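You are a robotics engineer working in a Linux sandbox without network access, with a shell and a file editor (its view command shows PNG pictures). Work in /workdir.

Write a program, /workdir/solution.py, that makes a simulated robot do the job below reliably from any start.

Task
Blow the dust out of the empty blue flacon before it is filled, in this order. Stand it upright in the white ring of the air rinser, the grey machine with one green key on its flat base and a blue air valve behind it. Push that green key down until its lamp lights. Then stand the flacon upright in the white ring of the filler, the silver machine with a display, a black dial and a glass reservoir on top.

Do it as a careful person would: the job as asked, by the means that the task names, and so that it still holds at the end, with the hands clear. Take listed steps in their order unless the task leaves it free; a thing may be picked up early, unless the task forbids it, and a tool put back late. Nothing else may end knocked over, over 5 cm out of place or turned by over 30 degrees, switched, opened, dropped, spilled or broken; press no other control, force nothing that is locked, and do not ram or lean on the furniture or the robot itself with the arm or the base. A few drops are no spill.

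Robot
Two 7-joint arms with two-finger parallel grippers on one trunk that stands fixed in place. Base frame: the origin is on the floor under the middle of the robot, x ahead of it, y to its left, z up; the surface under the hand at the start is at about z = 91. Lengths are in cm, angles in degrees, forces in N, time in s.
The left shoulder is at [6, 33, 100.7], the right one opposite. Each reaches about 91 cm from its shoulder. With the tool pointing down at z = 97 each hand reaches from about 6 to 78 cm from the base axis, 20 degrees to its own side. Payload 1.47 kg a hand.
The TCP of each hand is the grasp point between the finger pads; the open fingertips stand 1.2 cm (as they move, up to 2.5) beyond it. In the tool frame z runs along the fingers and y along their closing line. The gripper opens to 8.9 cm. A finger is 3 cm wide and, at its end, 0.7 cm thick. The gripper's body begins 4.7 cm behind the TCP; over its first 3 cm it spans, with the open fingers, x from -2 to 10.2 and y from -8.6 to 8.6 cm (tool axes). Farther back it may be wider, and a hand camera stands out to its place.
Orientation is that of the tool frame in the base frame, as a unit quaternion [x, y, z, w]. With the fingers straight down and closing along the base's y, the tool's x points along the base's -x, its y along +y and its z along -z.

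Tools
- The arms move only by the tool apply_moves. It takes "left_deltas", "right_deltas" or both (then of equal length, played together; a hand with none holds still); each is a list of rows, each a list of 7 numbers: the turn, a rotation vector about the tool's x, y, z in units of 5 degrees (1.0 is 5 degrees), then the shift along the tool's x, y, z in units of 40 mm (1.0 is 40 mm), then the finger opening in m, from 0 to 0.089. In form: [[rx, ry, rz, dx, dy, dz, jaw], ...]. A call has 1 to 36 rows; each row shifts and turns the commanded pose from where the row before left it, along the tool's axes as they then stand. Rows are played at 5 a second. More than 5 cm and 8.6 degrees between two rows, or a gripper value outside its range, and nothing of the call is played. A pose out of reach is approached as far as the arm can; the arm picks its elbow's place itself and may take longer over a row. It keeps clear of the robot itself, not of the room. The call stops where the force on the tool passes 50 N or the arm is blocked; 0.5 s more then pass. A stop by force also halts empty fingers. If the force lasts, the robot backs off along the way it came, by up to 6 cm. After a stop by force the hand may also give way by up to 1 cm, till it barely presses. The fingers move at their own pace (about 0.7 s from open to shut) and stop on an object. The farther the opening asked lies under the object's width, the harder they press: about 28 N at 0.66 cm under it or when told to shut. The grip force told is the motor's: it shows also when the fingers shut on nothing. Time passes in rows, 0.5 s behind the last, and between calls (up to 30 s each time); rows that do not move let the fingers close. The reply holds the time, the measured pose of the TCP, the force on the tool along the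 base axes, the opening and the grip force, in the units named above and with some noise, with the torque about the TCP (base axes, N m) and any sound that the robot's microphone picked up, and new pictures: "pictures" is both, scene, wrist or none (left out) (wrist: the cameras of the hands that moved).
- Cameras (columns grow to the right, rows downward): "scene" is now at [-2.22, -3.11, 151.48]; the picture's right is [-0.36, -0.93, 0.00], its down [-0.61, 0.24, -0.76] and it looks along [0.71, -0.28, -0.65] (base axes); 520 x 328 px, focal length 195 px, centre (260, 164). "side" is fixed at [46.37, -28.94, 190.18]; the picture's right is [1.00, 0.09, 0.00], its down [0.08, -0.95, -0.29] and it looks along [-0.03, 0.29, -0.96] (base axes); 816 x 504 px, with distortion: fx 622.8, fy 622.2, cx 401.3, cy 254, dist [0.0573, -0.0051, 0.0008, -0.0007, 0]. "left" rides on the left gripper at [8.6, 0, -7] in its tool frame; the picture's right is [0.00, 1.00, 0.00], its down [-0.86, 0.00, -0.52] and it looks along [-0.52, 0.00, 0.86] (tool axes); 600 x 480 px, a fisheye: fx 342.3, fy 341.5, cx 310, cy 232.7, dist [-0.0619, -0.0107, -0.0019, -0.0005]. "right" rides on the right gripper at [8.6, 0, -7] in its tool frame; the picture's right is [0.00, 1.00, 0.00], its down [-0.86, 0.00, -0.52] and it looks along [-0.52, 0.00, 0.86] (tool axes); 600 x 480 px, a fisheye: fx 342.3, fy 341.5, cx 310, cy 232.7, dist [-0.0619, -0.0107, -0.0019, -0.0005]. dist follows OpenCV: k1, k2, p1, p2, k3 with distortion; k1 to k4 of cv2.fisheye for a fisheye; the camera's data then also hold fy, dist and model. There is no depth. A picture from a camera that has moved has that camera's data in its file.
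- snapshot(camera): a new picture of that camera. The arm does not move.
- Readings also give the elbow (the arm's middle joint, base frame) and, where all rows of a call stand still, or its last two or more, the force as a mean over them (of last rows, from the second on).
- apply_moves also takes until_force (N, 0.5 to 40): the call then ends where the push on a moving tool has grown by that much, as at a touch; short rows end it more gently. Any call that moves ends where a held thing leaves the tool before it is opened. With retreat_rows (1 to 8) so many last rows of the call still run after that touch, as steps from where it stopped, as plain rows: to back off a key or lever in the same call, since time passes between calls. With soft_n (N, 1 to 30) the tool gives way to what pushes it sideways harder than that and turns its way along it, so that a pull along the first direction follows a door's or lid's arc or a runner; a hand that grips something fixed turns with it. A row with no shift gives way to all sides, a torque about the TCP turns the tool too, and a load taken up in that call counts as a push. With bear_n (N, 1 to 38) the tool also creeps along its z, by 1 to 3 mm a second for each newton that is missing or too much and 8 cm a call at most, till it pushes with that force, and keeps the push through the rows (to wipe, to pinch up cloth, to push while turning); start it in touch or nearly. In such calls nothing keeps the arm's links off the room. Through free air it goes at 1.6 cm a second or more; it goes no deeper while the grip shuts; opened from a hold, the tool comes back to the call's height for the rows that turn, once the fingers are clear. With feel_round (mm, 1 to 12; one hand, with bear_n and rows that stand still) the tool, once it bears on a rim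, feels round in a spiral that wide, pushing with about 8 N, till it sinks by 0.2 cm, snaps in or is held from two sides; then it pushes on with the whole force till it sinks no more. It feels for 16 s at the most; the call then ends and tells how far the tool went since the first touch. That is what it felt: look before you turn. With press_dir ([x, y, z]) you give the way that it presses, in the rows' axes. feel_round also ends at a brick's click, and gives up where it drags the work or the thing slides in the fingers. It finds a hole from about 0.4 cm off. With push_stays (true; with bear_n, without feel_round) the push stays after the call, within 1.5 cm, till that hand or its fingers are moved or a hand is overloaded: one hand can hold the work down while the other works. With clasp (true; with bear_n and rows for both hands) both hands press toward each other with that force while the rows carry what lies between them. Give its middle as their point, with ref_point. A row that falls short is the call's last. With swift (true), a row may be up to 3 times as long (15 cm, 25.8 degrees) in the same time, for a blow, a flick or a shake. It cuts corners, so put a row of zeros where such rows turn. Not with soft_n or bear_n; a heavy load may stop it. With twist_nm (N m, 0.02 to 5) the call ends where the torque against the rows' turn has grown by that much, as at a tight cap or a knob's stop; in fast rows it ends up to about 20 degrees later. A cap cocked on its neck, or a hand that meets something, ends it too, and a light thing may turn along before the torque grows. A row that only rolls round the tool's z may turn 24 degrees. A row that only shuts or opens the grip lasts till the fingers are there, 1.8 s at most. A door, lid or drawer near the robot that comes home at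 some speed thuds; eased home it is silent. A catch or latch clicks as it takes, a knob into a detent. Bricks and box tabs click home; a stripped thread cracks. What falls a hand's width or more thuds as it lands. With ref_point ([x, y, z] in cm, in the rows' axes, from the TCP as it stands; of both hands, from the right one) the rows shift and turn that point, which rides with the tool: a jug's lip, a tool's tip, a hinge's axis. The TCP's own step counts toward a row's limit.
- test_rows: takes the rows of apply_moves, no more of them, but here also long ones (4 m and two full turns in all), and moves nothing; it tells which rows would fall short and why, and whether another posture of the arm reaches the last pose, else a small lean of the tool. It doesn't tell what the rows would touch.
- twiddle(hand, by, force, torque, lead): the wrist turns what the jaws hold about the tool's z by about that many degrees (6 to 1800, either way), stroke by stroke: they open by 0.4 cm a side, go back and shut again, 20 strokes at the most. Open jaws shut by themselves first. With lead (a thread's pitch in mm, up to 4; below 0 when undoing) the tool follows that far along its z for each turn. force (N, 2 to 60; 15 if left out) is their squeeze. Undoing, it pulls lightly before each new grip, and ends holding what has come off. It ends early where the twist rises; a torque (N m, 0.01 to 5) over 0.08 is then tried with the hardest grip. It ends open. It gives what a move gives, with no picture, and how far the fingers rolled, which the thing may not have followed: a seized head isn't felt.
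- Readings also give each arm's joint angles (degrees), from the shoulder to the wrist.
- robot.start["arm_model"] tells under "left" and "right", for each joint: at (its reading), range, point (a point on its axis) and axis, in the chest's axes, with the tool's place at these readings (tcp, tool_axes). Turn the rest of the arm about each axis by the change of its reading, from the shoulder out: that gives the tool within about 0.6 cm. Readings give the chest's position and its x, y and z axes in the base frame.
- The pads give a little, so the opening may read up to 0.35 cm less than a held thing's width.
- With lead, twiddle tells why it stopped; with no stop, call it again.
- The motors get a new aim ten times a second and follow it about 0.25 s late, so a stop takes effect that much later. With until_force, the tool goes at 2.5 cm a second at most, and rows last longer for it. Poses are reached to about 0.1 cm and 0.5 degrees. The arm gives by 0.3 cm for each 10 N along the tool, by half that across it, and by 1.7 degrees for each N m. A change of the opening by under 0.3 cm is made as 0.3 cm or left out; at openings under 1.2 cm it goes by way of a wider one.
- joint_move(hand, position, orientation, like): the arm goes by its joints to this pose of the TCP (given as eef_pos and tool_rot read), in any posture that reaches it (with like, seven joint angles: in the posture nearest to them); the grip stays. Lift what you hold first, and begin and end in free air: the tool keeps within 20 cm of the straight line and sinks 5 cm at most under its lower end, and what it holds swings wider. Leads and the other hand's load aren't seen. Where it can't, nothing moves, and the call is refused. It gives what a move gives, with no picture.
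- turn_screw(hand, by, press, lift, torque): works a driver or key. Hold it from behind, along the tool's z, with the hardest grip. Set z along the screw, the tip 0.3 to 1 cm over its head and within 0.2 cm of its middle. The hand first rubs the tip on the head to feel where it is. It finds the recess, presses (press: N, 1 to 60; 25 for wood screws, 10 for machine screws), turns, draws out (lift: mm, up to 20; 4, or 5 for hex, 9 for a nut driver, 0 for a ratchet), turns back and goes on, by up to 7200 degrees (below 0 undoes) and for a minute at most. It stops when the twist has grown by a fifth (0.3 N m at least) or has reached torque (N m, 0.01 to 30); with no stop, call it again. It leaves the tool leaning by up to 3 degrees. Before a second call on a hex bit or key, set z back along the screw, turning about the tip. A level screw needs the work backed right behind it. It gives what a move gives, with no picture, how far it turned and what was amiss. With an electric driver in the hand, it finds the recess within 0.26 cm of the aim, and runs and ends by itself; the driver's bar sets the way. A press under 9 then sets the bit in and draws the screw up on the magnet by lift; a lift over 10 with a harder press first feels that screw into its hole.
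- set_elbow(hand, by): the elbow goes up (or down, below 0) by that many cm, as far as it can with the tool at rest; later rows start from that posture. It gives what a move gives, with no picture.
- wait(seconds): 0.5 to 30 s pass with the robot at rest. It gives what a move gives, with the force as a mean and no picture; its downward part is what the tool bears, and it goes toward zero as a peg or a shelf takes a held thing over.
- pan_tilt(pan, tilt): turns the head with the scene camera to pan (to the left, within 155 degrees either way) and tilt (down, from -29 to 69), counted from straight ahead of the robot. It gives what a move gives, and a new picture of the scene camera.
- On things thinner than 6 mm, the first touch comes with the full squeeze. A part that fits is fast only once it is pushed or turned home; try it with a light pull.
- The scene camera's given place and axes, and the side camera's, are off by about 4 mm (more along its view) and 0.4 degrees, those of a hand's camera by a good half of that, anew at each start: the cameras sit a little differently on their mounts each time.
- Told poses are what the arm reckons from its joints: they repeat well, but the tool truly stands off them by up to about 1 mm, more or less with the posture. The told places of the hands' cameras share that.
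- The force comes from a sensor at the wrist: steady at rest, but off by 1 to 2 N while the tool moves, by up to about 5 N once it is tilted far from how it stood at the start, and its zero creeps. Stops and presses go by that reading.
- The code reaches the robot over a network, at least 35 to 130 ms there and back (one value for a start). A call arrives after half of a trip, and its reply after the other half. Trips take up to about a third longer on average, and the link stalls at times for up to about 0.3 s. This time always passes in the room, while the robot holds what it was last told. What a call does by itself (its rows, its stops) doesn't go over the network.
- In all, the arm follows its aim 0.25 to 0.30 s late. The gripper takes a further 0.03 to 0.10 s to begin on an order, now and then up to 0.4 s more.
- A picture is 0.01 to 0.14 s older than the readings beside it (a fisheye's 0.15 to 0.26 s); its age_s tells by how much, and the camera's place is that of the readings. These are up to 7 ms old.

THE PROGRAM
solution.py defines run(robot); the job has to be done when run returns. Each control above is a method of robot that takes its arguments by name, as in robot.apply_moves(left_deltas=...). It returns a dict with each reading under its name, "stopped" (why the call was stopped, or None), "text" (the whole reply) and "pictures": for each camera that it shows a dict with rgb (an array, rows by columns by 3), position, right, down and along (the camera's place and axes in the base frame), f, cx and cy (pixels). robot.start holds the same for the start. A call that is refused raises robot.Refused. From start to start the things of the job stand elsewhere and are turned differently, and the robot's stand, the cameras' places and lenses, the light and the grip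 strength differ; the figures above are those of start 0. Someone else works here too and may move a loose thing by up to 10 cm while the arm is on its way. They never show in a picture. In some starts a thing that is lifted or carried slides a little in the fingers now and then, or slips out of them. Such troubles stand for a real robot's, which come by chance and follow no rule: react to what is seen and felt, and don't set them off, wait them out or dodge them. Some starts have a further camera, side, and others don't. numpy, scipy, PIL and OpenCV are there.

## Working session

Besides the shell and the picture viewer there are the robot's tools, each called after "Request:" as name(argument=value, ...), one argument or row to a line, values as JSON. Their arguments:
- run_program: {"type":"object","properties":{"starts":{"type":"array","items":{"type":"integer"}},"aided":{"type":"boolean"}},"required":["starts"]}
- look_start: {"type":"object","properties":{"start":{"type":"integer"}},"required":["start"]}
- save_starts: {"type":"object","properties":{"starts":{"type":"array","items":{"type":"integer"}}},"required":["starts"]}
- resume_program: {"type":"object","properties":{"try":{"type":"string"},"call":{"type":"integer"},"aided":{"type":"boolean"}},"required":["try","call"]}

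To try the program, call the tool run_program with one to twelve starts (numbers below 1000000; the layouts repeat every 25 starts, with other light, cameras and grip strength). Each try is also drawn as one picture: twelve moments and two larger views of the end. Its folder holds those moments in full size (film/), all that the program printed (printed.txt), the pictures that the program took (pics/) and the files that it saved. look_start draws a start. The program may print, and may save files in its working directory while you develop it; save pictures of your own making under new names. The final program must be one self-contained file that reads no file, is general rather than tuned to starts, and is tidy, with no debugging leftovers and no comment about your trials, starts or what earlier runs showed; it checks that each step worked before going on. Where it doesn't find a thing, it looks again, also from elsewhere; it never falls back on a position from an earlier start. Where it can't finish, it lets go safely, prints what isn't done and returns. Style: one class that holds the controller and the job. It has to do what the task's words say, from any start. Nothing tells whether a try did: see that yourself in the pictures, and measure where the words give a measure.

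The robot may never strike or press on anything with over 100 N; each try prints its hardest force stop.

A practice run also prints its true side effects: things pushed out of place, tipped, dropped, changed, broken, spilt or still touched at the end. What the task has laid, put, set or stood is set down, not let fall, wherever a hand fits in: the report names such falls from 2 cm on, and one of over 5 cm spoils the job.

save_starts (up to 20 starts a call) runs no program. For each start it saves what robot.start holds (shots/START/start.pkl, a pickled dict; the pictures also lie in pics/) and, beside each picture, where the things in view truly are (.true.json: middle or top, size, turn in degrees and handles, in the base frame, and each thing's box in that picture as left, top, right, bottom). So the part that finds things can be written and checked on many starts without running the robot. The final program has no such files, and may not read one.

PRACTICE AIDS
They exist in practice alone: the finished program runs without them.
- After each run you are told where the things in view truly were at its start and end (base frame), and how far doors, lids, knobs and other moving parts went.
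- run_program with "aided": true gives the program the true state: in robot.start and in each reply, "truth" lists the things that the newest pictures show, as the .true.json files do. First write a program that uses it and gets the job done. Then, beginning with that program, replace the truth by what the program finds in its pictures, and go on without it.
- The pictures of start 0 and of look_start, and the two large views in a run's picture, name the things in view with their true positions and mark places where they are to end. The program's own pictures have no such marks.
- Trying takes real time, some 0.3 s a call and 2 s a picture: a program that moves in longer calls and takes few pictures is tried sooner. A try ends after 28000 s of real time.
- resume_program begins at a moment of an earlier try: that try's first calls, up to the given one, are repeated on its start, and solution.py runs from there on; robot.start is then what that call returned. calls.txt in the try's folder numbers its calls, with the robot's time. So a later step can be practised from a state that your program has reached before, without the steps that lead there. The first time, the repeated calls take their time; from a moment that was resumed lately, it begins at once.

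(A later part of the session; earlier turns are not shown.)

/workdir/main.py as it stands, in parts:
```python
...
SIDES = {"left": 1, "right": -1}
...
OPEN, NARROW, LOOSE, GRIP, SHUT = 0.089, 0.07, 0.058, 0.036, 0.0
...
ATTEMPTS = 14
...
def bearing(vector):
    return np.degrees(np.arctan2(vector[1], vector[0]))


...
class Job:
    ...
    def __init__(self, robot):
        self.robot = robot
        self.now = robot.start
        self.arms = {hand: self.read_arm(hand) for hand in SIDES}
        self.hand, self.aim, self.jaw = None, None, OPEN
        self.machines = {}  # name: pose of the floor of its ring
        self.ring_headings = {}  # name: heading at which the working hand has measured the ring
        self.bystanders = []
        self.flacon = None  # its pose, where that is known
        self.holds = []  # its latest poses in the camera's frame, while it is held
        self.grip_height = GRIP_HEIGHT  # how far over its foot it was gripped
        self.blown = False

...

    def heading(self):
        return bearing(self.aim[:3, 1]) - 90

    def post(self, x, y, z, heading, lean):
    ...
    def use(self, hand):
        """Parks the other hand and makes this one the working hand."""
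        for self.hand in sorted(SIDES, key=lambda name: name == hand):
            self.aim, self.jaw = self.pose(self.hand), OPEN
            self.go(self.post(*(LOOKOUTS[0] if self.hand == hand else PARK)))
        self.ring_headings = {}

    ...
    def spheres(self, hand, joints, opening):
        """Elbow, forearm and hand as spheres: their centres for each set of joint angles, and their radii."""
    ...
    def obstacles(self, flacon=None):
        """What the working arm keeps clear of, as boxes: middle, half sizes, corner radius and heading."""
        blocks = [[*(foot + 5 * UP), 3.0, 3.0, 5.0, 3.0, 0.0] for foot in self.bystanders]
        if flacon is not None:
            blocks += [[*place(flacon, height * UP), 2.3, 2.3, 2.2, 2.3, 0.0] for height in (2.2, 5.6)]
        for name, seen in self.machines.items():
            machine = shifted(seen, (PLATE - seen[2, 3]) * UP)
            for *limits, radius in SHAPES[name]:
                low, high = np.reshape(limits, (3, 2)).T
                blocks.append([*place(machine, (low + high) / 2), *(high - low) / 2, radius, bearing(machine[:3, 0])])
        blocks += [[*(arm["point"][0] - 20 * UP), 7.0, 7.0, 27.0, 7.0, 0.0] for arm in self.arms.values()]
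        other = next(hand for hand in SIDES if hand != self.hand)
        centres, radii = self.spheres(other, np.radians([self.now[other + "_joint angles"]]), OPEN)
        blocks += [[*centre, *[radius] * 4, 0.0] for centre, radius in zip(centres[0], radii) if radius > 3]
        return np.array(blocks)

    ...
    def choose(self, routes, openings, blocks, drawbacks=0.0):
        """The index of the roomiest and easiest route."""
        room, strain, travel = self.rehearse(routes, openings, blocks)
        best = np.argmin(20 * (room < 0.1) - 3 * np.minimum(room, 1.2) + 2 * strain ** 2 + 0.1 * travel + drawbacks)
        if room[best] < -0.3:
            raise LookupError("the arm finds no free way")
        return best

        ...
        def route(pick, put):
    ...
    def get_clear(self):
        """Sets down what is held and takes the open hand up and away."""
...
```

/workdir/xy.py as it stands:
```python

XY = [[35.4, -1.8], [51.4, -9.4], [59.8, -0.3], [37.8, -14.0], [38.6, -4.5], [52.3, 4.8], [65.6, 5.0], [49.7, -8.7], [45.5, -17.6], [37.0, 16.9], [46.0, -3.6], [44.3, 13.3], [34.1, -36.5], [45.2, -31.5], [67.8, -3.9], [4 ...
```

```bash
cd /workdir && sed -n 640,960p main.py; cat wrap.py; cat build.sh
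```

```text
    # Handling the flacon

    def waypoints(self, foot, name):
        """The flat places that the flacon passes over from foot to the ring, at the height of the plate."""
        machine = self.machines[name]
        x, y, _ = place(np.linalg.inv(machine), foot)
        return place(machine, [(x, y, 0), (min(x, -LANE), y, 0), (-LANE, 0, 0), (-PORCH, 0, 0), (0, 0, 0)])

    def plan(self, name):
        """The way up to the flacon, the opening and heading for the grasp, and the heading at the ring."""
        foot, measured = self.foot(), name in self.ring_headings
        way, opening = (FROM_ABOVE, OPEN) if self.ring_near(foot, 4.0) is None else (FROM_AHEAD, NARROW)
        start, lane, front, _, seat = self.waypoints(foot, name)
        facing = bearing(self.machines[name][:3, 0])
        at_ring = [self.ring_headings[name]] if measured else facing + np.arange(-30, 31, 10)
        options = [(pick, put) for pick in range(-90, 91, 10) for put in at_ring]

        def route(pick, put):
            view = [] if measured else [(station(seat, put, *RING_VIEW), OPEN)]
            lead = (station(foot + lane - start, pick, *way[0]), OPEN)
            reach = [(station(foot, pick, *stop), opening) for stop in way]
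            carry = [(station(spot, heading, 0, CARRY_HEIGHT), 0.044)
                     for spot, heading in ((start, pick), (lane, pick), (front, put))]
            leave = [(station(seat, put, *stop), LOOSE) for stop in ((0, PASS_HEIGHTS[name]), (0, 0), (9, 0.5))]
            return zip(*view, lead, *reach, *carry, *leave)

        routes, openings = zip(*(route(*option) for option in options))
        return (way, opening, *options[self.choose(routes, openings[0], self.obstacles())])

    def close_in(self, name):
        """Hovers before the flacon till it stands where it is expected; gives the rest of the way and the opening."""
        for _ in range(6):
            if tilt(self.flacon) > ASKEW:
                self.set_upright()
                continue
            if name not in self.ring_headings:
                self.measure_ring(name, self.plan(name)[-1])
            foot = self.foot()
            way, opening, pick, _ = self.plan(name)
            self.hover(station(foot, pick, *way[0]))
            if tilt(self.flacon) < ASKEW and np.linalg.norm(self.foot() - foot) < 1.5:
                return way[1:], opening
        raise RuntimeError("the flacon does not stand where it is expected")

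    def grasp(self, way, opening):
        """Comes up to the flacon in short steps, making sure after each that it is still there, and grips it."""
        self.jaw = opening
        for stop in way:
            foot = self.foot()
            self.move(station(foot, self.heading(), *stop), step=1.0, until_force=8)
            self.measure_standing()
        if np.linalg.norm(self.foot() - foot) > 0.8:
            raise RuntimeError("the flacon is not between the fingers")
        self.set_jaw(GRIP)
        self.holds = [np.linalg.inv(camera_pose(self.look())) @ self.flacon]
        self.measure_hold()
        self.grip_height = self.aim[2, 3] - self.flacon[2, 3]

    def bring(self, foot, heading, **options):
        """Moves the held flacon's foot to a place and rights the flacon; False if the move was stopped."""
        grip = np.linalg.inv(self.aim) @ self.flacon
        spare = LEAN - (180 - tilt(self.aim))
        righted = frame(foot, heading, -np.clip(self.pitch(), spare - 8, spare + 4))
        arrived = self.try_move(righted @ np.linalg.inv(frame(self.flacon[:3, 3], self.heading())) @ self.aim, **options)
        self.flacon = self.aim @ grip
        return arrived

    def lower(self, level):
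        """Lowers the held flacon until it bears on something, at most a little past this level."""
        self.try_move(shifted(self.aim, (level - 0.6 - self.flacon[2, 3]) * UP), step=0.15, until_force=4)

    def carry(self, name):
        """Carries the flacon low to just before the ring, checking the hold on the way."""
        pick, put = self.heading(), self.ring_headings[name]
        start, lane, front, porch, _ = self.waypoints(self.flacon[:3, 3], name)
        for spot, heading, height, step in ((start, pick, CARRY_HEIGHT, 0.7), (lane, pick, CARRY_HEIGHT, 1.3),
                                            (front, put, CARRY_HEIGHT, 1.5), (porch, put, PASS_HEIGHTS[name], 1.0)):
            for _ in range(3):
                off = np.abs(spot + height * UP - self.flacon[:3, 3])
                if max(off[:2]) < 0.6 and off[2] < 0.12:
                    break
                if not self.bring(spot + height * UP, heading, step=step):
                    raise RuntimeError(f"the carry was stopped ({self.now['stopped']})")
                self.check_hold()

    def pass_to(self, over, heading):
        """Edges the held flacon toward a place, checking the hold after each step and setting the height first."""
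        for _ in range(9):
            off = over - self.flacon[:3, 3]
            if np.linalg.norm(off) < 0.2:
                return
            step = off * UP if abs(off[2]) > 0.16 else off * min(1.0, 2.3 / np.linalg.norm(off))
            self.bring(np.r_[(self.flacon[:3, 3] + step)[:2], over[2]], heading, step=0.5, until_force=4)
            self.check_hold()
        raise RuntimeError("the flacon does not pass over the rim")

    def seat(self, name):
        """Passes the flacon over the rim and lowers it; where it bears on the rim, tries a little aside."""
        seat, heading = self.machines[name][:3, 3], self.ring_headings[name]
        for nudge in (0.0, 0.3, -0.3, 0.6, -0.6):
            self.pass_to(seat + nudge * direction(heading) + PASS_HEIGHTS[name] * UP, heading)
            self.lower(seat[2])
            self.measure_hold()
            if self.flacon[2, 3] < seat[2] + RING_HEIGHT / 2:
                return
        raise RuntimeError(f"the flacon does not go into the {name}'s ring")

    def let_go(self, name):
        self.holds = []
        self.set_jaw(LOOSE)
        self.move(shifted(self.aim, 0.5 * UP - 9 * direction(self.heading())), step=1.5)
        self.jaw = OPEN
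        self.move(station(self.machines[name][:3, 3], self.heading(), *FROM_AHEAD[0]))

    def rescues(self):
        """Routes that take a lying or leaning flacon to the lane, each with a drawback; the best leave it upright."""
        axis, middle = self.flacon[:3, 2], place(self.flacon, MIDDLE * UP)
        lane = self.waypoints(middle, self.nearest_machine(middle))[1]
        spots = [lane, np.mean([place(machine, (-LANE - 3, 0, 0)) for machine in self.machines.values()], 0)]

        def carried(spot, tool):
            flacon = tool @ np.linalg.inv(grasp) @ self.flacon
            angle = np.radians(tilt(flacon))
            height = PLATE + PASS_HEIGHTS["filler"] + MIDDLE * abs(np.cos(angle)) + 2.1 * np.sin(angle)
            return shifted(tool, np.r_[spot[:2], height] - place(flacon, MIDDLE * UP))

        for heading, lean in product(bearing(axis) + np.arange(0, 360, 15), (-37, -20, 0, 20, 37, 53, 60)):
            askew = abs(axis @ direction(heading + 90))
            pitch = np.degrees(np.arctan2(axis @ direction(heading), axis[2]))
            if askew > 0.28:
                continue
            if 15 < lean + pitch < 57:
                drawback, grips, righting = 0, [MIDDLE], np.clip(pitch, -25, 25)
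                ends = [(last, lean + pitch) for last in (-45, 0, 45)]
            else:
                drawback, grips, righting = 10, [MIDDLE, 2.0] if abs(pitch) > 45 else [], 0
                ends = [(SIDES[self.hand] * neck + 180 * (pitch < 0), lean + pitch - np.copysign(90, pitch))
                        for neck in (80, 130)]
            for grip, spot, (last_heading, last_lean) in product(grips, spots, ends):
                grasp = frame(place(self.flacon, grip * UP), heading, 180 - lean) @ frame(-1.5 * UP)
                hover = grasp @ frame(-8 * UP)
                lifted, last = frame(middle, heading, 180 - lean - righting), frame(middle, last_heading, 180 - last_lean)
                for lead, turn in product(halfways(self.aim, hover), halfways(lifted, last)):
                    route = [lead, hover, grasp, carried(middle, lifted), carried(lane, lifted),
                             carried(spot, lifted), carried(spot, turn), carried(spot, last)]
                    yield route + [shifted(route[-1], (COUNTER - PLATE - 1.2) * UP)], drawback + 10 * askew

    def set_upright(self):
        """Looks closer at a flacon that does not stand, takes it by its sides and sets it down in the lane."""
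        views = [[station(self.foot(), heading, *FROM_ABOVE[0])] for heading in range(-60, 61, 20)]
        self.hover(*views[self.choose(views, [OPEN], self.obstacles())])
        for _ in range(4):
            if tilt(self.flacon) < ASKEW:
                return
            expected, (routes, drawbacks) = self.flacon, zip(*self.rescues())
            best = self.choose(routes, [OPEN, OPEN, NARROW] + [0.044] * 6, self.obstacles(), np.array(drawbacks))
            _, hover, grasp, *carry, _ = routes[best]
            self.hover(hover)
            off = place(self.flacon, MIDDLE * UP) - place(expected, MIDDLE * UP)
            if np.linalg.norm(off) < 1.0 and self.flacon[:3, 2] @ expected[:3, 2] > np.cos(np.radians(8)):
                break
        else:
            raise RuntimeError("the fallen flacon is not seen clearly")
        self.jaw = NARROW
        self.move(shifted(grasp, off), step=1.0, until_force=8)
        self.set_jaw(GRIP)
        if not self.gripping():
            raise RuntimeError("the flacon is not between the fingers")
        try:
            self.move(*carry[:2], step=0.7, until_force=10)
            self.move(*carry[2:], step=1.3)
        finally:
            self.try_move(shifted(self.aim, (COUNTER - PLATE - 2.2) * UP), step=0.15, until_force=4)
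        self.get_clear()
        self.survey()

    def set_down(self):
        """Sets the held flacon down: on the spot if it is in a ring or over the open counter, else in the lane."""
        foot = self.flacon[:3, 3]
        name = self.nearest_machine(foot)
        start, lane, *_, seat = self.waypoints(foot, name)
        if np.linalg.norm(foot - seat) > 0.6:
            if self.level(foot, 2.5) == PLATE:
                for spot in (start, lane):
                    self.bring(spot + PASS_HEIGHTS[name] * UP, self.heading(), step=0.7, until_force=10)
            self.bring(self.flacon[:3, 3], self.heading(), step=0.7)
        self.lower(self.level(self.flacon[:3, 3]))

    def get_clear(self):
        """Sets down what is held and takes the open hand up and away."""
        if self.holds and self.gripping():
            self.set_down()
        self.holds, self.flacon = [], None
        self.set_jaw(OPEN if self.ring_near(self.aim[:3, 3], 6.0) is None else NARROW)
        rise = max(PLATE + GRIP_HEIGHT + 9 - self.aim[2, 3], 0) * UP
        backs = [-back * direction(self.heading()) for back in (0, 5, 10)]
        routes = [[shifted(self.aim, back + 0.05 * rise), shifted(self.aim, back + rise)] for back in backs]
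        room, _, _ = self.rehearse(routes, [self.jaw] * 2, self.obstacles())
        self.try_move(*routes[np.argmax(np.minimum(room, 0.6))], step=1.5)
        self.jaw = OPEN

    # The job

    def stand_in(self, name):
        if self.flacon is None:
            self.survey()
        approach = self.close_in(name)
        if np.linalg.norm(self.foot() - self.machines[name][:3, 3]) < 1.5 and self.stands_in(name):
            return
        self.grasp(*approach)
        self.carry(name)
        self.seat(name)
        self.let_go(name)
        if not self.stands_in(name):
            raise RuntimeError(f"the flacon does not stand in the {name}'s ring")

    def blow(self):
        """Pushes the rinser's key with the shut fingers, from where the camera sees the flacon and the lamp."""
        rinser = self.machines["rinser"]

        def on_key(heading, up, back=0.0):
            top = np.r_[place(rinser, KEYS["rinser"])[:2], PLATE + KEY_HEIGHT]
            return frame(top + up * UP - back * direction(heading), heading, 142) @ frame([-1.5, 0, -2.5])

        headings = bearing(rinser[:3, 0]) + np.arange(15, 46, 10)
        self.set_jaw(SHUT)
        routes = [[on_key(heading, 5, 3), on_key(heading, 1)] for heading in headings]
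        heading = headings[self.choose(routes, [SHUT] * 2, self.obstacles(self.flacon))]
        self.go(on_key(heading, 5, 3))
        rinser = find_machine(self.look(), "rinser", rinser[:3, 3])
        if rinser is None:
            raise RuntimeError("the rinser's key is not where it was seen")
        if not self.stands_in("rinser"):
            raise RuntimeError("the flacon is no longer in the rinser's ring")
        self.move(on_key(heading, 0.8), step=1.5)
        dark = glow(self.look(), place(rinser, LAMP))
        for depth in (0.8, 1.2):
            self.try_move(on_key(heading, -depth), step=0.15, until_force=7)
            self.now = self.robot.wait(seconds=1.0)
            lit = glow(self.look(), place(rinser, LAMP)) > dark + 0.02
            if lit:
                break
        self.move(on_key(heading, 0.8), on_key(heading, 5, 3), step=1.5)
        if not lit:
            raise RuntimeError("the rinser's lamp did not light")
        if not self.stands_in("rinser"):
            raise RuntimeError("the flacon is no longer in the rinser's ring")
        self.blown = True
        self.move(shifted(self.aim, 5 * UP - 3 * direction(heading)))
        self.set_jaw(OPEN)

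    def run(self):
        hand = "right"
        for _ in range(ATTEMPTS):
            try:
                if hand != self.hand:
                    self.use(hand)
                if not self.blown:
                    self.stand_in("rinser")
                    self.blow()
                self.stand_in("filler")
                self.go(self.post(*LOOKOUTS[0]))
                print("Done: the flacon is blown out and stands in the filler's ring.")
                return
            except (RuntimeError, LookupError, self.robot.Refused) as setback:
                print(f"Setback: {setback}.")
                self.get_clear()
                if isinstance(setback, LookupError):
                    hand = next(other for other in SIDES if other != hand)
        print("Not done: the flacon does not stand in the filler's ring" + ("." if self.blown else " and is not blown out."))


def run(robot):
    Job(robot).run()


# ---- development logging ----
import pickle, sys, time, traceback
np.set_printoptions(suppress=True, precision=2, linewidth=200)
LOG = []
_fit = fit_outline
SCORES = []
def fit_outline(*a, **k):
    r = _fit(*a, **k); SCORES.append(r[1]); return r
_glow = glow
def glow(*a):
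    r = _glow(*a); print('   glow %.3f' % r); return r
_fm = find_machine
def find_machine(picture, name, seat):
    r = _fm(picture, name, seat)
    if sys._getframe(1).f_code.co_name == 'blow': print('   key facing', r is not None and round(bearing(r[:3, 0]), 1))
    return r
def hl(p):
    h = bearing(p[:3, 1]) - 90; return int(round((h + 180) % 360 - 180)), int(round(np.degrees(np.arctan2(p[:3, 2] @ direction(h), -p[2, 2]))))
def true_flacon(tr):
    for t in tr or []:
        if t['name'] == 'flacon' and t['centre'][1] > -60 and not any(u['name'] == 'spray head' and np.allclose(t['centre'][:2], u['centre'][:2], atol=.3) for u in tr): return t
def scenario(robot):
    t = true_flacon(robot.start.get('truth'))
    if not t or not SCEN: return []
    k = int(np.argmin(np.linalg.norm(np.array(XY) - t['centre'][:2], axis=1))); print('scenario', k, SCEN.get(k)); return list(SCEN.get(k, []))
class Dev(Job):
    truth = None
    def take(self, *kinds):
        if self.todo and self.todo[0][0] in kinds: print('INJECT', self.todo[0]); return self.todo.pop(0)
    def stand_in(self, name):
        e = self.take('tip')
        if e:
            self.survey(); f = self.foot(); self.set_jaw(SHUT); d = direction(e[1]); h = (e[1] + 90) % 180 - 90
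            P = lambda a, z: frame(f + a * d + z * UP, h * .5, 175)
            self.go(P(-5, 16)); self.move(P(-5, 9.2), P(e[2], 9.2), step=1.0); self.move(P(e[2], 16))
            raise RuntimeError('injected')
        Job.stand_in(self, name)
    def seat(self, name):
        e = self.take('low ' + name)
        if e:
            self.aim = shifted(self.aim, -e[1] * UP); self.aim, goal = shifted(self.aim, e[1] * UP), self.aim; self.try_move(goal, step=.3)
        e = self.take(name)
        if e:
            seat, h = self.machines[name][:3, 3], self.ring_headings[name]
            self.bring(seat - e[1] * direction(0) + PASS_HEIGHTS[name] * UP + (e[3] if len(e) > 3 else 0) * direction(90), h, step=.7)
            self.set_jaw(.05)
            if e[2]: self.try_move(shifted(self.aim, e[2] * direction(h)), step=.5, until_force=4)
            self.holds = []; raise RuntimeError('injected')
        Job.seat(self, name)
    def look(self, camera=None):
        camera = camera or self.hand
        r = self.robot.snapshot(camera=camera); self.truth = r.get('truth'); SCORES.clear()
        tag = sys._getframe(1).f_code.co_name
        p = dict(r['pictures'][camera]); p['rgb'] = cv2.imencode('.png', p['rgb'])[1]
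        LOG.append((tag, camera, p, {k: v for k, v in self.now.items() if k not in ('pictures', 'truth', 'text', 'arm_model')}, self.truth))
        return develop(r['pictures'][camera])
    def play(self, rows, **o):
        ok = Job.play(self, rows, **o)
        heard = [l for l in self.now['text'].split('\n') if 'heard' in l]
        if not ok or heard: print('   stop', str(self.now['stopped'])[:60], self.now[self.hand + '_ft_force'], heard)
        return ok
    def fit_flacon(self, picture, guesses):
        SCORES.clear(); r = Job.fit_flacon(self, picture, guesses); t = true_flacon(self.truth)
        R = frame([0, 0, 0], self.heading())[:3, :3]
        s = '%3d %5.1f %-16s q%.2f op%.2f' % (len(LOG) - 1, self.now['time_s'], LOG[-1][0], max(SCORES, default=0), self.now[self.hand + '_opening'])
        if r is not None: s += ' at %s rel %s ax %s' % (r[:3, 3], (r[:3, 3] - self.pose(self.hand)[:3, 3]) @ R, np.degrees(r[:3, 2] @ R)[:2].round(1) if tilt(r) < 7 else 'TILT %.0f to %.0f' % (tilt(r), bearing(r[:3, 2])))
        else: s += ' None'
        if t: s += ' err %s tilt %s' % ((place(r, 3.9 * UP) - t['centre']) @ R if r is not None else t['centre'], t['tilt'])
        print(s); return r
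    def measure_ring(self, name, heading):
        try: Job.measure_ring(self, name, heading)
        finally:
            m = self.machines.get(name); t = [t for t in self.truth or [] if t['name'].endswith(name + ' nest')]
            print('ring', name, self.hand, round(heading), 'q%.2f' % SCORES[-1], m is not None and (m[:3, 3], round(bearing(m[:3, 0]), 1)), t and m is not None and (m[:3, 3] - t[0]['top']) @ frame([0, 0, 0], heading)[:3, :3])
    def choose(self, routes, openings, blocks, d=0.0):
        who = sys._getframe(1).f_code.co_name; keep = []
        def reh(*a): keep.append(Job.rehearse(self, *a)); return keep[-1]
        self.rehearse = reh
        try: k = Job.choose(self, routes, openings, blocks, d)
        except LookupError: print('   no way', who, keep[0][0].max()); raise
        finally: del self.rehearse
        room, strain, travel = (v[k] for v in keep[0])
        if who != 'go' or k or room < .8 or strain > .7: print('   %s #%d/%d room %.1f strain %.1f travel %.1f' % (who, k, len(routes), room, strain, travel), *([hl(routes[k][2]), hl(routes[k][-1])] if who == 'set_upright' else []))
        return k
def run(robot):
    keep = sys.stdout; sys.stdout = open('out.txt', 'w', buffering=1); LOG.clear()
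    job = Dev(robot); job.todo = scenario(robot)
    try: job.run()
    except Exception: traceback.print_exc(file=sys.stdout)
    finally:
        pickle.dump(LOG, open('log2.pkl', 'wb')); sys.stdout.close(); sys.stdout = keep
        print(*[l.strip()[:110] for l in open('out.txt') if l.startswith(('Setback', 'Done', 'Not done', 'Traceback'))], 'time', job.now['time_s'], sep='\n')
#!/bin/sh
cd /workdir; (cat main.py xy.py; echo "SCEN = ${1:-{\}}"; cat wrap.py) > solution.py; python -c "import solution"
```

```bash
cd /workdir && cp main.py main_v4.py && python - <<'E'
s=open('main.py').read()
s=s.replace('''        self.hand, self.aim, self.jaw = None, None, OPEN
''','''        self.hand, self.aim, self.jaw = None, None, OPEN
        self.wanted_hand = "right"
''')
s=s.replace('''    def heading(self):
        return bearing(self.aim[:3, 1]) - 90
''','''    def idle_hand(self):
        return next(hand for hand in SIDES if hand != self.hand)

    def heading(self):
        return bearing(self.aim[:3, 1]) - 90
''')
s=s.replace('''        other = next(hand for hand in SIDES if hand != self.hand)
        centres, radii = self.spheres(other, np.radians([self.now[other + "_joint angles"]]), OPEN)
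''','''        idle = self.idle_hand()
        centres, radii = self.spheres(idle, np.radians([self.now[idle + "_joint angles"]]), OPEN)
''')
s=s.replace('''        """The index of the roomiest and easiest route."""''','''        """The index of the roomiest and easiest route; where none is free, the other hand is to take over."""''')
s=s.replace('''            raise LookupError("the arm finds no free way")
''','''            self.wanted_hand = self.idle_hand()
            raise RuntimeError("the arm finds no free way")
''')
s=s.replace('''        hand = "right"
        for _ in range(ATTEMPTS):
            try:
                if hand != self.hand:
                    self.use(hand)
''','''        for _ in range(ATTEMPTS):
            try:
                if self.hand != self.wanted_hand:
                    self.use(self.wanted_hand)
''')
s=s.replace('''            except (RuntimeError, LookupError, self.robot.Refused) as setback:
                print(f"Setback: {setback}.")
                self.get_clear()
                if isinstance(setback, LookupError):
                    hand = next(other for other in SIDES if other != hand)
''','''            except (RuntimeError, self.robot.Refused) as setback:
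                print(f"Setback: {setback}.")
                self.get_clear()
''')
open('main.py','w').write(s)
w=open('wrap.py').read()
w=w.replace("except LookupError: print","except RuntimeError: print").replace("if who == 'set_upright' else []","if who == 'set_upright' and len(routes[k]) > 2 else []")
open('wrap.py','w').write(w)
E
grep -n "LookupError" main.py wrap.py; ./build.sh "{1:[('rinser',4.5,0),('filler',9.3,0)], 6:[('rinser',1.5,0),('filler',1.5,0)], 15:[('rinser',.9,0,.6),('filler',2,0,1.5)]}"; ls runs | tail -5; cat o.py
```

```text
012_start0
012_start1
012_start15
012_start3
012_start6
import sys,re
for l in open(sys.argv[1]):
    l=re.sub(r' +',' ',l.rstrip()).replace('[ ','[').replace(' ]',']').replace('measure_','').replace('np.float64','').replace('array','').replace('stopped in row','row').replace('the force on the tool change','force')
    if len(sys.argv)>2: l=re.sub(r' at \[.*?\]','',l)
    print(l)
```

Request:
run_program(
  starts=[1,6,15,23],
  aided=true,
)

```text
start 1: the program ran to its end; ended at 570 s after 321 calls; force stops 0; side effects: none; picture: runs/013_start1/film.png
truly, at the start (base frame, cm): flacon middle [51.4, -9.4, 94.9], turned -66.0 degrees; air rinser nest top [57.0, 13.0, 93.0], turned -90.0 degrees; blow key of the air rinser middle [51.5, 6.4, 93.4], slid to -0.0 (shut 0.0, open 0.3); filler nest top [57.0, -28.0, 93.0], turned -90.0 degrees; polishing cloth middle [37.7, 29.2, 91.1], its own corners [[46.0, 20.4, 91.1], [46.6, 37.1, 91.2], [29.9, 37.8, 91.1], [29.3, 21.1, 91.2]], 100% lying open; air valve of the air rinser middle [70.8, 13.0, 113.5], turned to 90.0 degrees (shut 0.0, open 90.0); dose dial of the flacon filler middle [52.9, -37.8, 97.2], turned to 0.0 degrees (shut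 0.0, open 120.0); power switch of the flacon filler middle [56.6, -46.0, 105.9], turned to -0.0 degrees (shut 0.0, open 50.0); fill key of the flacon filler middle [53.6, -45.5, 95.8], slid to -0.0 (shut 0.0, open 0.3)
truly, at the end (base frame, cm): flacon middle [57.1, -28.1, 96.9], turned 138.0 degrees; air rinser nest top [57.0, 13.0, 93.0], turned -90.0 degrees; blow key of the air rinser middle [51.5, 6.4, 93.4], slid to -0.0 (shut 0.0, open 0.3); filler nest top [57.0, -28.0, 93.0], turned -90.0 degrees; polishing cloth middle [37.7, 29.2, 91.1], its own corners [[46.0, 20.4, 91.1], [46.6, 37.1, 91.2], [29.9, 37.8, 91.1], [29.3, 21.1, 91.2]], 100% lying open; air valve of the air rinser middle [70.8, 13.0, 113.5], turned to 90.0 degrees (shut 0.0, open 90.0); power switch of the flacon filler middle [56.6, -46.0, 105.9], turned to -0.0 degrees (shut 0.0, open 50.0); dose dial of the flacon filler middle [52.9, -37.8, 97.2], turned to 0.0 degrees (shut 0.0, open 120.0); fill key of the flacon filler middle [53.6, -45.5, 95.8], slid to -0.0 (shut 0.0, open 0.3)
truly, parts that move: blow key of the air rinser slides from 0 (shut) to 3 (open) mm: -0 at the start, -0 to 3 on the way, -0 at the end; air valve of the air rinser turns from 0 (shut) to 90 (open) degrees: 90 at the start, 90 to 90 on the way, 90 at the end; dose dial of the flacon filler turns from 0 (shut) to 120 (open) degrees: 0 at the start, 0 to 0 on the way, 0 at the end; power switch of the flacon filler turns from 0 (shut) to 50 (open) degrees: -0 at the start, -0 to -0 on the way, -0 at the end; fill key of the flacon filler slides from 0 (shut) to 3 (open) mm: -0 at the start, -0 to -0 on the way, -0 at the end; top left bottling bench drawer slides from 0 (shut) to 475 (open) mm: 0 at the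 start, 0 to 0 on the way, 0 at the end; second left bottling bench drawer slides from 0 (shut) to 475 (open) mm: 0 at the start, 0 to 0 on the way, 0 at the end
Setback: the flacon is not where it was.
Setback: injected.
Setback: the flacon is not where it was.
Setback: the flacon is not where it was.
Setback: the flacon is not where it was.
Setback: the flacon is not where it was.
Setback: the flacon is not where it was.
Setback: the flacon is not where it was.
Setback: the arm finds no free way.
Setback: the flacon has slid in the fingers.
Setback: injected.
Setback: a move was stopped (stopped in row 11 (left hand): the held thing left the tool; the commanded pose i
Setback: the carry was stopped (stopped in row 6 (left hand): the held thing left the tool; the commanded pose
Done: the flacon is blown out and stands in the filler's ring.
time
570.1

start 6: the program ran to its end; ended at 250 s after 116 calls; force stops 0; side effects: flacon tipped; picture: runs/013_start6/film.png
truly, at the start (base frame, cm): flacon middle [65.6, 5.0, 94.9], turned 150.0 degrees; air rinser nest top [62.0, 23.0, 93.0], turned -90.0 degrees; blow key of the air rinser middle [56.5, 16.4, 93.4], slid to -0.0 (shut 0.0, open 0.3); filler nest top [62.0, -18.0, 93.0], turned -90.0 degrees; dose dial of the flacon filler middle [57.9, -27.8, 97.2], turned to 0.0 degrees (shut 0.0, open 120.0); polishing cloth middle [42.7, 39.3, 91.1], its own corners [[51.0, 30.4, 91.1], [51.5, 47.1, 91.2], [34.8, 47.8, 91.1], [34.3, 31.1, 91.2]], 100% lying open; power switch of the flacon filler middle [61.6, -36.0, 105.9], turned to -0.0 degrees (shut 0.0, open 50.0); fill key of the flacon filler middle [58.6, -35.5, 95.8], slid to -0.0 (shut 0.0, open 0.3); air valve of the air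 rinser middle [75.8, 23.0, 113.5], turned to 90.0 degrees (shut 0.0, open 90.0)
truly, at the end (base frame, cm): flacon middle [49.1, 20.7, 93.1], turned 22.0 degrees; air rinser nest top [62.0, 23.0, 93.0], turned -90.0 degrees; blow key of the air rinser middle [56.5, 16.4, 93.4], slid to -0.0 (shut 0.0, open 0.3); filler nest top [62.0, -18.0, 93.0], turned -90.0 degrees; polishing cloth middle [42.7, 39.3, 91.1], its own corners [[51.0, 30.4, 91.1], [51.5, 47.1, 91.2], [34.8, 47.8, 91.1], [34.3, 31.1, 91.2]], 100% lying open; air valve of the air rinser middle [75.8, 23.0, 113.5], turned to 90.0 degrees (shut 0.0, open 90.0); top left bottling bench drawer middle [57.7, 18.6, 78.7], slid to 0.0 (shut 0.0, open 47.5); spray head middle [43.0, -53.1, 99.4], turned 90.0 degrees; flacon middle [43.0, -53.1, 94.9], turned 90.0 degrees; pump switch of the vacuum tester middle [47.5, -63.5, 94.2], turned to -0.0 degrees (shut 0.0, open 50.0)
truly, parts that move: blow key of the air rinser slides from 0 (shut) to 3 (open) mm: -0 at the start, -0 to -0 on the way, -0 at the end; dose dial of the flacon filler turns from 0 (shut) to 120 (open) degrees: 0 at the start, 0 to 0 on the way, 0 at the end; power switch of the flacon filler turns from 0 (shut) to 50 (open) degrees: -0 at the start, -0 to -0 on the way, -0 at the end; fill key of the flacon filler slides from 0 (shut) to 3 (open) mm: -0 at the start, -0 to -0 on the way, -0 at the end; air valve of the air rinser turns from 0 (shut) to 90 (open) degrees: 90 at the start, 90 to 90 on the way, 90 at the end; top left bottling bench drawer slides from 0 (shut) to 475 (open) mm: 0 at the start, 0 to 0 on the way, 0 at the end; second left bottling bench drawer slides from 0 (shut) to 475 (open) mm: 0 at the start,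 0 to 0 on the way, 0 at the end; pump switch of the vacuum tester turns from 0 (shut) to 50 (open) degrees: -0 at the start, -0 to -0 on the way, -0 at the end
Setback: injected.
Setback: the flacon is not where it was.
Setback: the arm finds no free way.
Setback: the arm finds no free way.
Setback: the flacon is not where it was.
Setback: the flacon is not where it was.
Setback: the arm finds no free way.
Setback: the arm finds no free way.
Setback: the arm finds no free way.
Setback: the arm finds no free way.
Setback: the arm finds no free way.
Setback: the arm finds no free way.
Setback: the arm finds no free way.
Setback: the arm finds no free way.
Not done: the flacon does not stand in the filler's ring and is not blown out.
time
250.3

start 15: the program ran to its end; ended at 314 s after 131 calls; force stops 0; side effects: flacon tipped; picture: runs/013_start15/film.png
truly, at the start (base frame, cm): flacon middle [43.0, -15.9, 94.9], turned 53.0 degrees; air rinser nest top [57.0, 28.0, 93.0], turned -90.0 degrees; blow key of the air rinser middle [51.5, 21.4, 93.4], slid to -0.0 (shut 0.0, open 0.3); filler nest top [57.0, -13.0, 93.0], turned -90.0 degrees; dose dial of the flacon filler middle [52.9, -22.8, 97.2], turned to 0.0 degrees (shut 0.0, open 120.0); power switch of the flacon filler middle [56.6, -31.0, 105.9], turned to -0.0 degrees (shut 0.0, open 50.0); fill key of the flacon filler middle [53.6, -30.5, 95.8], slid to -0.0 (shut 0.0, open 0.3)
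truly, at the end (base frame, cm): flacon middle [58.0, 26.6, 96.1], turned 121.0 degrees; air rinser nest top [57.0, 28.0, 93.0], turned -90.0 degrees; blow key of the air rinser middle [51.5, 21.4, 93.4], slid to -0.0 (shut 0.0, open 0.3); filler nest top [57.0, -13.0, 93.0], turned -90.0 degrees; air valve of the air rinser middle [70.8, 28.0, 113.5], turned to 90.0 degrees (shut 0.0, open 90.0); top left bottling bench drawer middle [52.7, 23.6, 78.7], slid to 0.0 (shut 0.0, open 47.5); polishing cloth middle [37.7, 44.3, 91.1], its own corners [[46.0, 35.4, 91.1], [46.5, 52.1, 91.2], [29.8, 52.8, 91.1], [29.3, 36.1, 91.2]], 100% lying open; second left bottling bench drawer middle [52.7, 23.6, 64.1], slid to 0.0 (shut 0.0, open 47.5)
truly, parts that move: blow key of the air rinser slides from 0 (shut) to 3 (open) mm: -0 at the start, -0 to -0 on the way, -0 at the end; dose dial of the flacon filler turns from 0 (shut) to 120 (open) degrees: 0 at the start, 0 to 0 on the way, 0 at the end; power switch of the flacon filler turns from 0 (shut) to 50 (open) degrees: -0 at the start, -0 to -0 on the way, -0 at the end; fill key of the flacon filler slides from 0 (shut) to 3 (open) mm: -0 at the start, -0 to -0 on the way, -0 at the end; air valve of the air rinser turns from 0 (shut) to 90 (open) degrees: 90 at the start, 90 to 90 on the way, 90 at the end; top left bottling bench drawer slides from 0 (shut) to 475 (open) mm: 0 at the start, 0 to 0 on the way, 0 at the end; second left bottling bench drawer slides from 0 (shut) to 475 (open) mm: 0 at the start, 0 to 0 on the way, 0 at the end; pump switch of the vacuum tester turns from 0 (shut) to 50 (open) degrees: -0 at the start, -0 to -0 on the way, -0 at the end
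Setback: injected.
Setback: the arm finds no free way.
Setback: the arm finds no free way.
Setback: the arm finds no free way.
Setback: the arm finds no free way.
Setback: the arm finds no free way.
Setback: the arm finds no free way.
Setback: the arm finds no free way.
Setback: the arm finds no free way.
Setback: the arm finds no free way.
Setback: the arm finds no free way.
Setback: the arm finds no free way.
Setback: the arm finds no free way.
Setback: the arm finds no free way.
Not done: the flacon does not stand in the filler's ring and is not blown out.
time
313.6

start 23: the program ran to its end; ended at 115 s after 88 calls; force stops 0; side effects: none; picture: runs/013_start23/film.png
truly, at the start (base frame, cm): flacon middle [55.6, 8.0, 94.9], turned -8.0 degrees; air rinser nest top [77.0, 18.0, 93.0], turned -90.0 degrees; blow key of the air rinser middle [71.5, 11.4, 93.4], slid to -0.0 (shut 0.0, open 0.3); filler nest top [77.0, -23.0, 93.0], turned -90.0 degrees; polishing cloth middle [57.7, 34.2, 91.1], its own corners [[66.0, 25.4, 91.1], [66.6, 42.1, 91.2], [49.9, 42.8, 91.1], [49.3, 26.1, 91.2]], 100% lying open
truly, at the end (base frame, cm): flacon middle [76.9, -23.0, 96.9], turned -18.0 degrees; air rinser nest top [77.0, 18.0, 93.0], turned -90.0 degrees; blow key of the air rinser middle [71.5, 11.4, 93.4], slid to -0.0 (shut 0.0, open 0.3); filler nest top [77.0, -23.0, 93.0], turned -90.0 degrees
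truly, parts that move: blow key of the air rinser slides from 0 (shut) to 3 (open) mm: -0 at the start, -0 to 3 on the way, -0 at the end; air valve of the air rinser turns from 0 (shut) to 90 (open) degrees: 90 at the start, 90 to 90 on the way, 90 at the end; top left bottling bench drawer slides from 0 (shut) to 475 (open) mm: 0 at the start, 0 to 0 on the way, 0 at the end; second left bottling bench drawer slides from 0 (shut) to 475 (open) mm: 0 at the start, 0 to 0 on the way, 0 at the end; dose dial of the flacon filler turns from 0 (shut) to 120 (open) degrees: 0 at the start, 0 to 0 on the way, 0 at the end; power switch of the flacon filler turns from 0 (shut) to 50 (open) degrees: -0 at the start, -0 to -0 on the way, -0 at the end; fill key of the flacon filler slides from 0 (shut) to 3 (open) mm: -0 at the start, -0 to -0 on the way, -0 at the end
Done: the flacon is blown out and stands in the filler's ring.
time
115.1
```

```bash
cd /workdir && python o.py runs/013_start6/out.txt | head -70; echo; python o.py runs/013_start15/out.txt | head -60
```

```text
scenario 6 [('rinser', 1.5, 0), ('filler', 1.5, 0)]
 0 6.5 survey q0.71 op8.89 at [65.46 4.88 91.03] rel [30.02 17.56 -31.] ax [0.2 -0.] err [-0.12 -0.13 0.03] tilt 0
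 plan #53/133 room 0.9 strain 0.0 travel 6.4
ring rinser right 10 q0.66 (([61.81, 22.82, 93.11]), (0.4)) [-0.22 -0.15 0.11]
 plan #7/19 room 0.9 strain 0.0 travel 4.5
 go #3/6 room 3.2 strain 0.0 travel 1.1
 2 15.9 hover q0.74 op8.89 at [65.33 5.01 91.19] rel [7.94 0.16 -14.8] ax [-0.9 0.2] err [-0.31 -0.07 0.19] tilt 0
 3 19.2 standing q0.73 op8.89 at [65.32 4.93 91.16] rel [3.72 0.02 -11.84] ax [-1.2 0.3] err [-0.32 -0.14 0.16] tilt 0
 4 21.3 standing q0.76 op8.89 at [65.22 5.02 91.13] rel [2.61 0.14 -9.34] ax [0.8 0.4] err [-0.31 -0.09 0.13] tilt 0
 5 23.3 standing q0.78 op8.89 at [65.23 5.03 91.09] rel [1.79 0.09 -6.87] ax [0.3 0.] err [-0.34 -0.1 0.09] tilt 0
 6 25.1 standing q0.75 op8.89 at [65.23 5.03 91.1] rel [1.13 0.07 -4.92] ax [0.9 0.1] err [-0.3 -0.09 0.1] tilt 0
 8 26.6 hold q0.70 op4.32 at [65.27 4.86 91.11] rel [1.23 -0.09 -4.94] ax [0.3 -0.1] err [-0.28 -0.16 0.11] tilt 0
 9 28.8 hold q0.71 op4.32 at [65.24 4.86 94.52] rel [1.25 -0.08 -4.96] ax [-0.3 -0.1] err [-0.25 -0.13 0.12] tilt 1
 10 32.4 hold q0.65 op4.32 at [48.53 4.72 94.68] rel [1.35 -0.12 -4.98] ax [-0.8 -0.] err [-0.19 -0.13 0.08] tilt 0
 11 35.8 hold q0.57 op4.25 at [48.31 22.66 94.53] rel [1.21 -0.06 -5.01] ax [1.2 -0.2] err [-0.24 -0.1 0.03] tilt 1
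 12 38.4 hold q0.66 op4.25 at [55.49 22.75 94.6] rel [1.23 -0.08 -4.96] ax [1.3 -0.1] err [-0.24 -0.09 0.1] tilt 0
INJECT ('rinser', 1.5, 0)
Setback: injected.
 13 49.5 survey q0.56 op8.89 at [60.91 23. 95.36] rel [23.93 35.26 -26.7] ax TILT 89 to 3 err [1.06 0.59 -0.55] tilt 75
 set_upright #4/7 room 1.2 strain 0.0 travel 1.8
 14 53.5 hover q0.48 op8.89 None err [63.7, 22.7, 96.0] tilt 75
Setback: the flacon is not where it was.
 15 60.0 survey q0.55 op8.89 at [60.84 22.9 95.32] rel [23.8 35.14 -26.7] ax TILT 89 to 4 err [0.99 0.53 -0.58] tilt 75
 set_upright #4/7 room 1.2 strain 0.0 travel 1.8
 16 64.1 hover q0.51 op8.89 at [63.65 24.87 93.51] rel [7.6 2.13 -14.39] ax TILT 45 to -120 err [-1.41 0.26 0.26] tilt 75
 no way set_upright -1.9493876695632935
Setback: the arm finds no free way.
 17 78.8 survey q0.53 op8.89 at [62.29 23.54 94.98] rel [29.26 11.03 -27.03] ax TILT 90 to -1 err [2.55 0.55 -1.06] tilt 75
 set_upright #3/7 room 1.0 strain 0.0 travel 1.8
 18 82.0 hover q0.50 op8.89 at [64.95 22.55 96.] rel [6.69 -0.99 -12.12] ax TILT 88 to 171 err [-2.6 0.43 0.17] tilt 75
 no way set_upright 0.0
Setback: the arm finds no free way.
 19 99.3 survey q0.53 op8.89 at [61.11 23.23 95.25] rel [24.04 35.51 -26.84] ax TILT 89 to 3 err [1.23 0.85 -0.65] tilt 75
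 set_upright #4/7 room 1.1 strain 0.0 travel 2.0
 20 103.3 hover q0.48 op8.89 None err [63.7, 22.7, 96.0] tilt 75
Setback: the flacon is not where it was.
 21 110.2 survey q0.56 op8.89 at [60.94 22.95 95.35] rel [23.97 35.2 -26.76] ax TILT 89 to 4 err [1.08 0.64 -0.59] tilt 75
 set_upright #4/7 room 1.2 strain 0.0 travel 2.0
 22 114.2 hover q0.48 op8.89 None err [63.7, 22.7, 96.0] tilt 75
Setback: the flacon is not where it was.
 23 120.9 survey q0.57 op8.89 at [61.07 22.97 95.24] rel [24.07 35.21 -26.94] ax TILT 88 to 2 err [1.22 0.52 -0.59] tilt 75
 set_upright #3/7 room 1.2 strain 0.3 travel 2.5
 go #3/6 room 1.5 strain 0.3 travel 3.1
 24 125.8 hover q0.55 op8.89 at [65.84 22.28 93.19] rel [8.78 -0.72 -14.9] ax TILT 41 to 175 err [-0.39 -0.19 0.15] tilt 75
 no way set_upright -1.2138242721557617
Setback: the arm finds no free way.
 go #4/6 room 2.6 strain 0.1 travel 5.2
 25 142.1 survey q0.57 op8.89 at [62.23 23.55 95.01] rel [29.31 11.04 -27.15] ax TILT 91 to -1 err [2.49 0.56 -1.05] tilt 75
 set_upright #3/7 room 1.0 strain 0.0 travel 1.8
 26 145.3 hover q0.51 op8.89 at [64.92 22.53 95.95] rel [6.78 -0.96 -12.19] ax TILT 88 to 171 err [-2.63 0.43 0.12] tilt 75
 no way set_upright 0.0
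Setback: the arm finds no free way.
 27 162.9 survey q0.55 op8.89 at [63.29 25.14 93.55] rel [26.11 37.58 -28.39] ax TILT 46 to -87 err [-0.24 -0.37 0.27] tilt 75
 set_upright #4/7 room 2.5 strain 0.0 travel 1.6
 28 166.5 hover q0.51 op8.89 at [63.27 24.56 93.85] rel [8.85 2.33 -14.02] ax TILT 47 to -124 err [-2.09 0.24 0.51] tilt 75
 no way set_upright -0.7551797032356262
Setback: the arm finds no free way.
 29 182.1 survey q0.57 op8.89 at [61.99 23.34 95.11] rel [28.94 10.78 -26.79] ax TILT 91 to -0 err [2.24 0.43 -0.94] tilt 75
 set_upright #3/7 room 1.2 strain 0.0 travel 1.8
 30 185.4 hover q0.52 op8.89 at [66.36 22.32 95.89] rel [8.37 -1.32 -12.1] ax TILT 94 to 170 err [-1.17 0.3 -0.36] tilt 75
 set_upright #393/528 room 0.2 strain 0.6 travel 5.2 (5, 53) (-50, 49)
 31 192.8 hover q0.58 op8.89 at [66.1 23.07 95.73] rel [11.2 -0.61 -5.52] ax TILT 91 to 177 err [-1.44 0.67 -0.36] tilt 75
 stop row 21 (left hand): forced [0.0, 0.3, 0.3] []
 go #2/6 room 6.8 strain 0.9 travel 4.1
 32 224.6 survey q0.55 op8.89 at [48.67 24.73 92.27] rel [15.93 13.28 -29.72] ax TILT 77 to -79 err [0.3 0.26 0.04] tilt 92
 set_upright #0/7 room 9.1 strain 0.4 travel 3.8
 go #0/6 room 9.1 strain 0.8 travel 3.8
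 33 228.3 hover q0.72 op8.89 at [47.36 24.61 93.43] rel [3.86 0.02 -12.54] ax TILT 91 to -63 err [-0.37 0.22 0.25] tilt 92
 no way set_upright 0.0
Setback: the arm finds no free way.

scenario 15 [('rinser', 0.9, 0, 0.6), ('filler', 2, 0, 1.5)]
 0 7.0 survey q0.72 op8.87 at [42.92 -15.64 91.07] rel [9.45 -4.78 -31.01] ax [0.7 -0.7] err [-0.05 0.2 0.07] tilt 0
 plan #33/133 room 0.9 strain 0.0 travel 6.7
ring rinser right 20 q0.68 (([56.67, 28. , 93.28]), (0.3)) [-0.31 0.11 0.28]
 plan #4/19 room 0.8 strain 0.0 travel 4.7
 2 16.7 hover q0.68 op8.87 at [42.71 -15.49 91.17] rel [7.89 -0.01 -14.83] ax [2.9 0.3] err [-0.3 0.06 0.17] tilt 0
 3 20.2 standing q0.71 op8.87 at [42.78 -15.53 91.18] rel [3.51 0.07 -11.83] ax [-0.3 -0.6] err [-0.45 0.03 0.18] tilt 0
 4 22.2 standing q0.70 op8.87 at [42.76 -15.55 91.14] rel [2.73 0.07 -9.36] ax [0.2 -0.5] err [-0.41 0.01 0.14] tilt 0
 5 24.2 standing q0.62 op8.87 at [42.74 -15.54 91.19] rel [1.78 0.08 -6.79] ax [-1. -0.3] err [-0.51 0.01 0.19] tilt 0
 6 26.0 standing q0.61 op8.87 at [42.71 -15.54 91.11] rel [1.22 0.07 -4.89] ax [0.4 -0.4] err [-0.43 -0.02 0.11] tilt 0
 8 28.3 hold q0.61 op4.28 at [42.62 -15.62 91.11] rel [1.23 -0.03 -4.9] ax [0.7 -0.3] err [-0.42 0.01 0.11] tilt 0
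 9 30.7 hold q0.56 op4.28 at [42.82 -15.72 94.77] rel [1.43 0.01 -4.91] ax [-2.1 -0.5] err [-0.4 -0.05 0.07] tilt 1
 10 37.6 hold q0.59 op4.28 at [43.23 27.87 94.71] rel [1.34 -0.03 -4.93] ax [0.3 -0.3] err [-0.24 0.05 0.11] tilt 0
 11 40.2 hold q0.61 op4.28 at [50.39 27.96 94.73] rel [1.23 -0.02 -4.94] ax [1.1 0.1] err [-0.33 0.11 0.13] tilt 0
INJECT ('rinser', 0.9, 0, 0.6)
Setback: injected.
 12 51.9 survey q0.54 op8.84 at [56.96 29.8 94.81] rel [19.41 41.59 -27.07] ax TILT 57 to -87 err [-0.86 -0.14 0.84] tilt 72
 set_upright #5/7 room 4.0 strain 0.0 travel 1.7
 13 55.5 hover q0.68 op8.84 at [55.79 29.64 95.18] rel [9.17 3.46 -12.71] ax TILT 71 to -59 err [-0.34 0.12 0.38] tilt 72
 no way set_upright -5.0
Setback: the arm finds no free way.
 14 70.5 survey q0.65 op8.87 at [55.43 28.89 95.34] rel [23.06 16.99 -26.6] ax TILT 88 to -31 err [0.8 0.23 -0.63] tilt 72
 set_upright #5/7 room 2.1 strain 0.0 travel 1.3
 15 73.7 hover q0.70 op8.87 at [55.97 29.7 94.92] rel [7.81 4.16 -12.98] ax TILT 70 to -59 err [-0.12 0.04 0.12] tilt 72
 no way set_upright 0.0
Setback: the arm finds no free way.
 16 89.3 survey q0.55 op8.84 at [56.88 29.63 94.9] rel [19.37 41.47 -26.9] ax TILT 57 to -87 err [-0.95 -0.32 0.93] tilt 72
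 set_upright #5/7 room 4.2 strain 0.0 travel 1.8
 17 93.0 hover q0.71 op8.84 at [55.56 29.52 95.13] rel [9.35 3.48 -12.44] ax TILT 72 to -55 err [-0.29 0.11 0.24] tilt 72
 no way set_upright -5.0
Setback: the arm finds no free way.
 18 109.4 survey q0.66 op8.87 at [55.16 28.84 95.5] rel [22.78 16.97 -26.39] ax TILT 87 to -33 err [0.45 0.1 -0.36] tilt 72
 set_upright #5/7 room 2.5 strain 0.0 travel 1.4
 19 112.6 hover q0.74 op8.87 at [55.98 29.72 94.93] rel [8.28 4.07 -12.95] ax TILT 70 to -59 err [-0.12 0.06 0.14] tilt 72
 no way set_upright 0.0
Setback: the arm finds no free way.
 20 131.4 survey q0.54 op8.84 at [57.13 29.93 94.62] rel [19.6 41.87 -27.42] ax TILT 57 to -87 err [-0.7 0.01 0.66] tilt 72
 set_upright #5/7 room 3.8 strain 0.0 travel 1.9
 21 135.1 hover q0.68 op8.84 at [55.19 29.39 95.34] rel [8.45 3.67 -12.67] ax TILT 74 to -49 err [-0.32 0.19 0.31] tilt 72
 no way set_upright -5.0
Setback: the arm finds no free way.
 go #3/6 room 4.8 strain 0.0 travel 4.1
 22 152.1 survey q0.65 op8.87 at [54.97 28.63 95.66] rel [22.71 16.8 -26.3] ax TILT 88 to -30 err [0.35 0.04 -0.33] tilt 72
 set_upright #5/7 room 2.6 strain 0.0 travel 1.4
 23 155.3 hover q0.72 op8.87 at [56.02 29.74 94.92] rel [8.5 4.06 -13.04] ax TILT 70 to -60 err [-0.14 0.08 0.15] tilt 72
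 no way set_upright 0.0
Setback: the arm finds no free way.
 24 173.8 survey q0.55 op8.84 at [57.16 29.99 94.64] rel [19.55 41.86 -27.37] ax TILT 57 to -87 err [-0.67 0.08 0.68] tilt 72
 set_upright #5/7 room 3.8 strain 0.0 travel 1.8
 25 177.4 hover q0.66 op8.84 at [55.2 29.37 95.27] rel [8.38 3.62 -12.67] ax TILT 74 to -50 err [-0.34 0.17 0.25] tilt 72
 no way set_upright -5.0
Setback: the arm finds no free way.
 go #3/6 room 4.7 strain 0.0 travel 3.9
 26 193.2 survey q0.66 op8.87 at [55.15 28.71 95.57] rel [22.67 16.81 -26.39] ax TILT 88 to -31 err [0.51 0.09 -0.41] tilt 72
 set_upright #5/7 room 2.5 strain 0.0 travel 1.5
 27 196.5 hover q0.72 op8.87 at [55.96 29.71 94.91] rel [8.02 4.08 -13.03] ax TILT 71 to -59 err [-0.11 0.05 0.11] tilt 72
 no way set_upright 0.0
Setback: the arm finds no free way.
 go #2/6 room 3.4 strain 0.0 travel 3.1
 28 215.3 survey q0.56 op8.84 at [56.94 29.83 94.78] rel [19.37 41.68 -27.2] ax TILT 57 to -88 err [-0.91 -0.12 0.8] tilt 72
```

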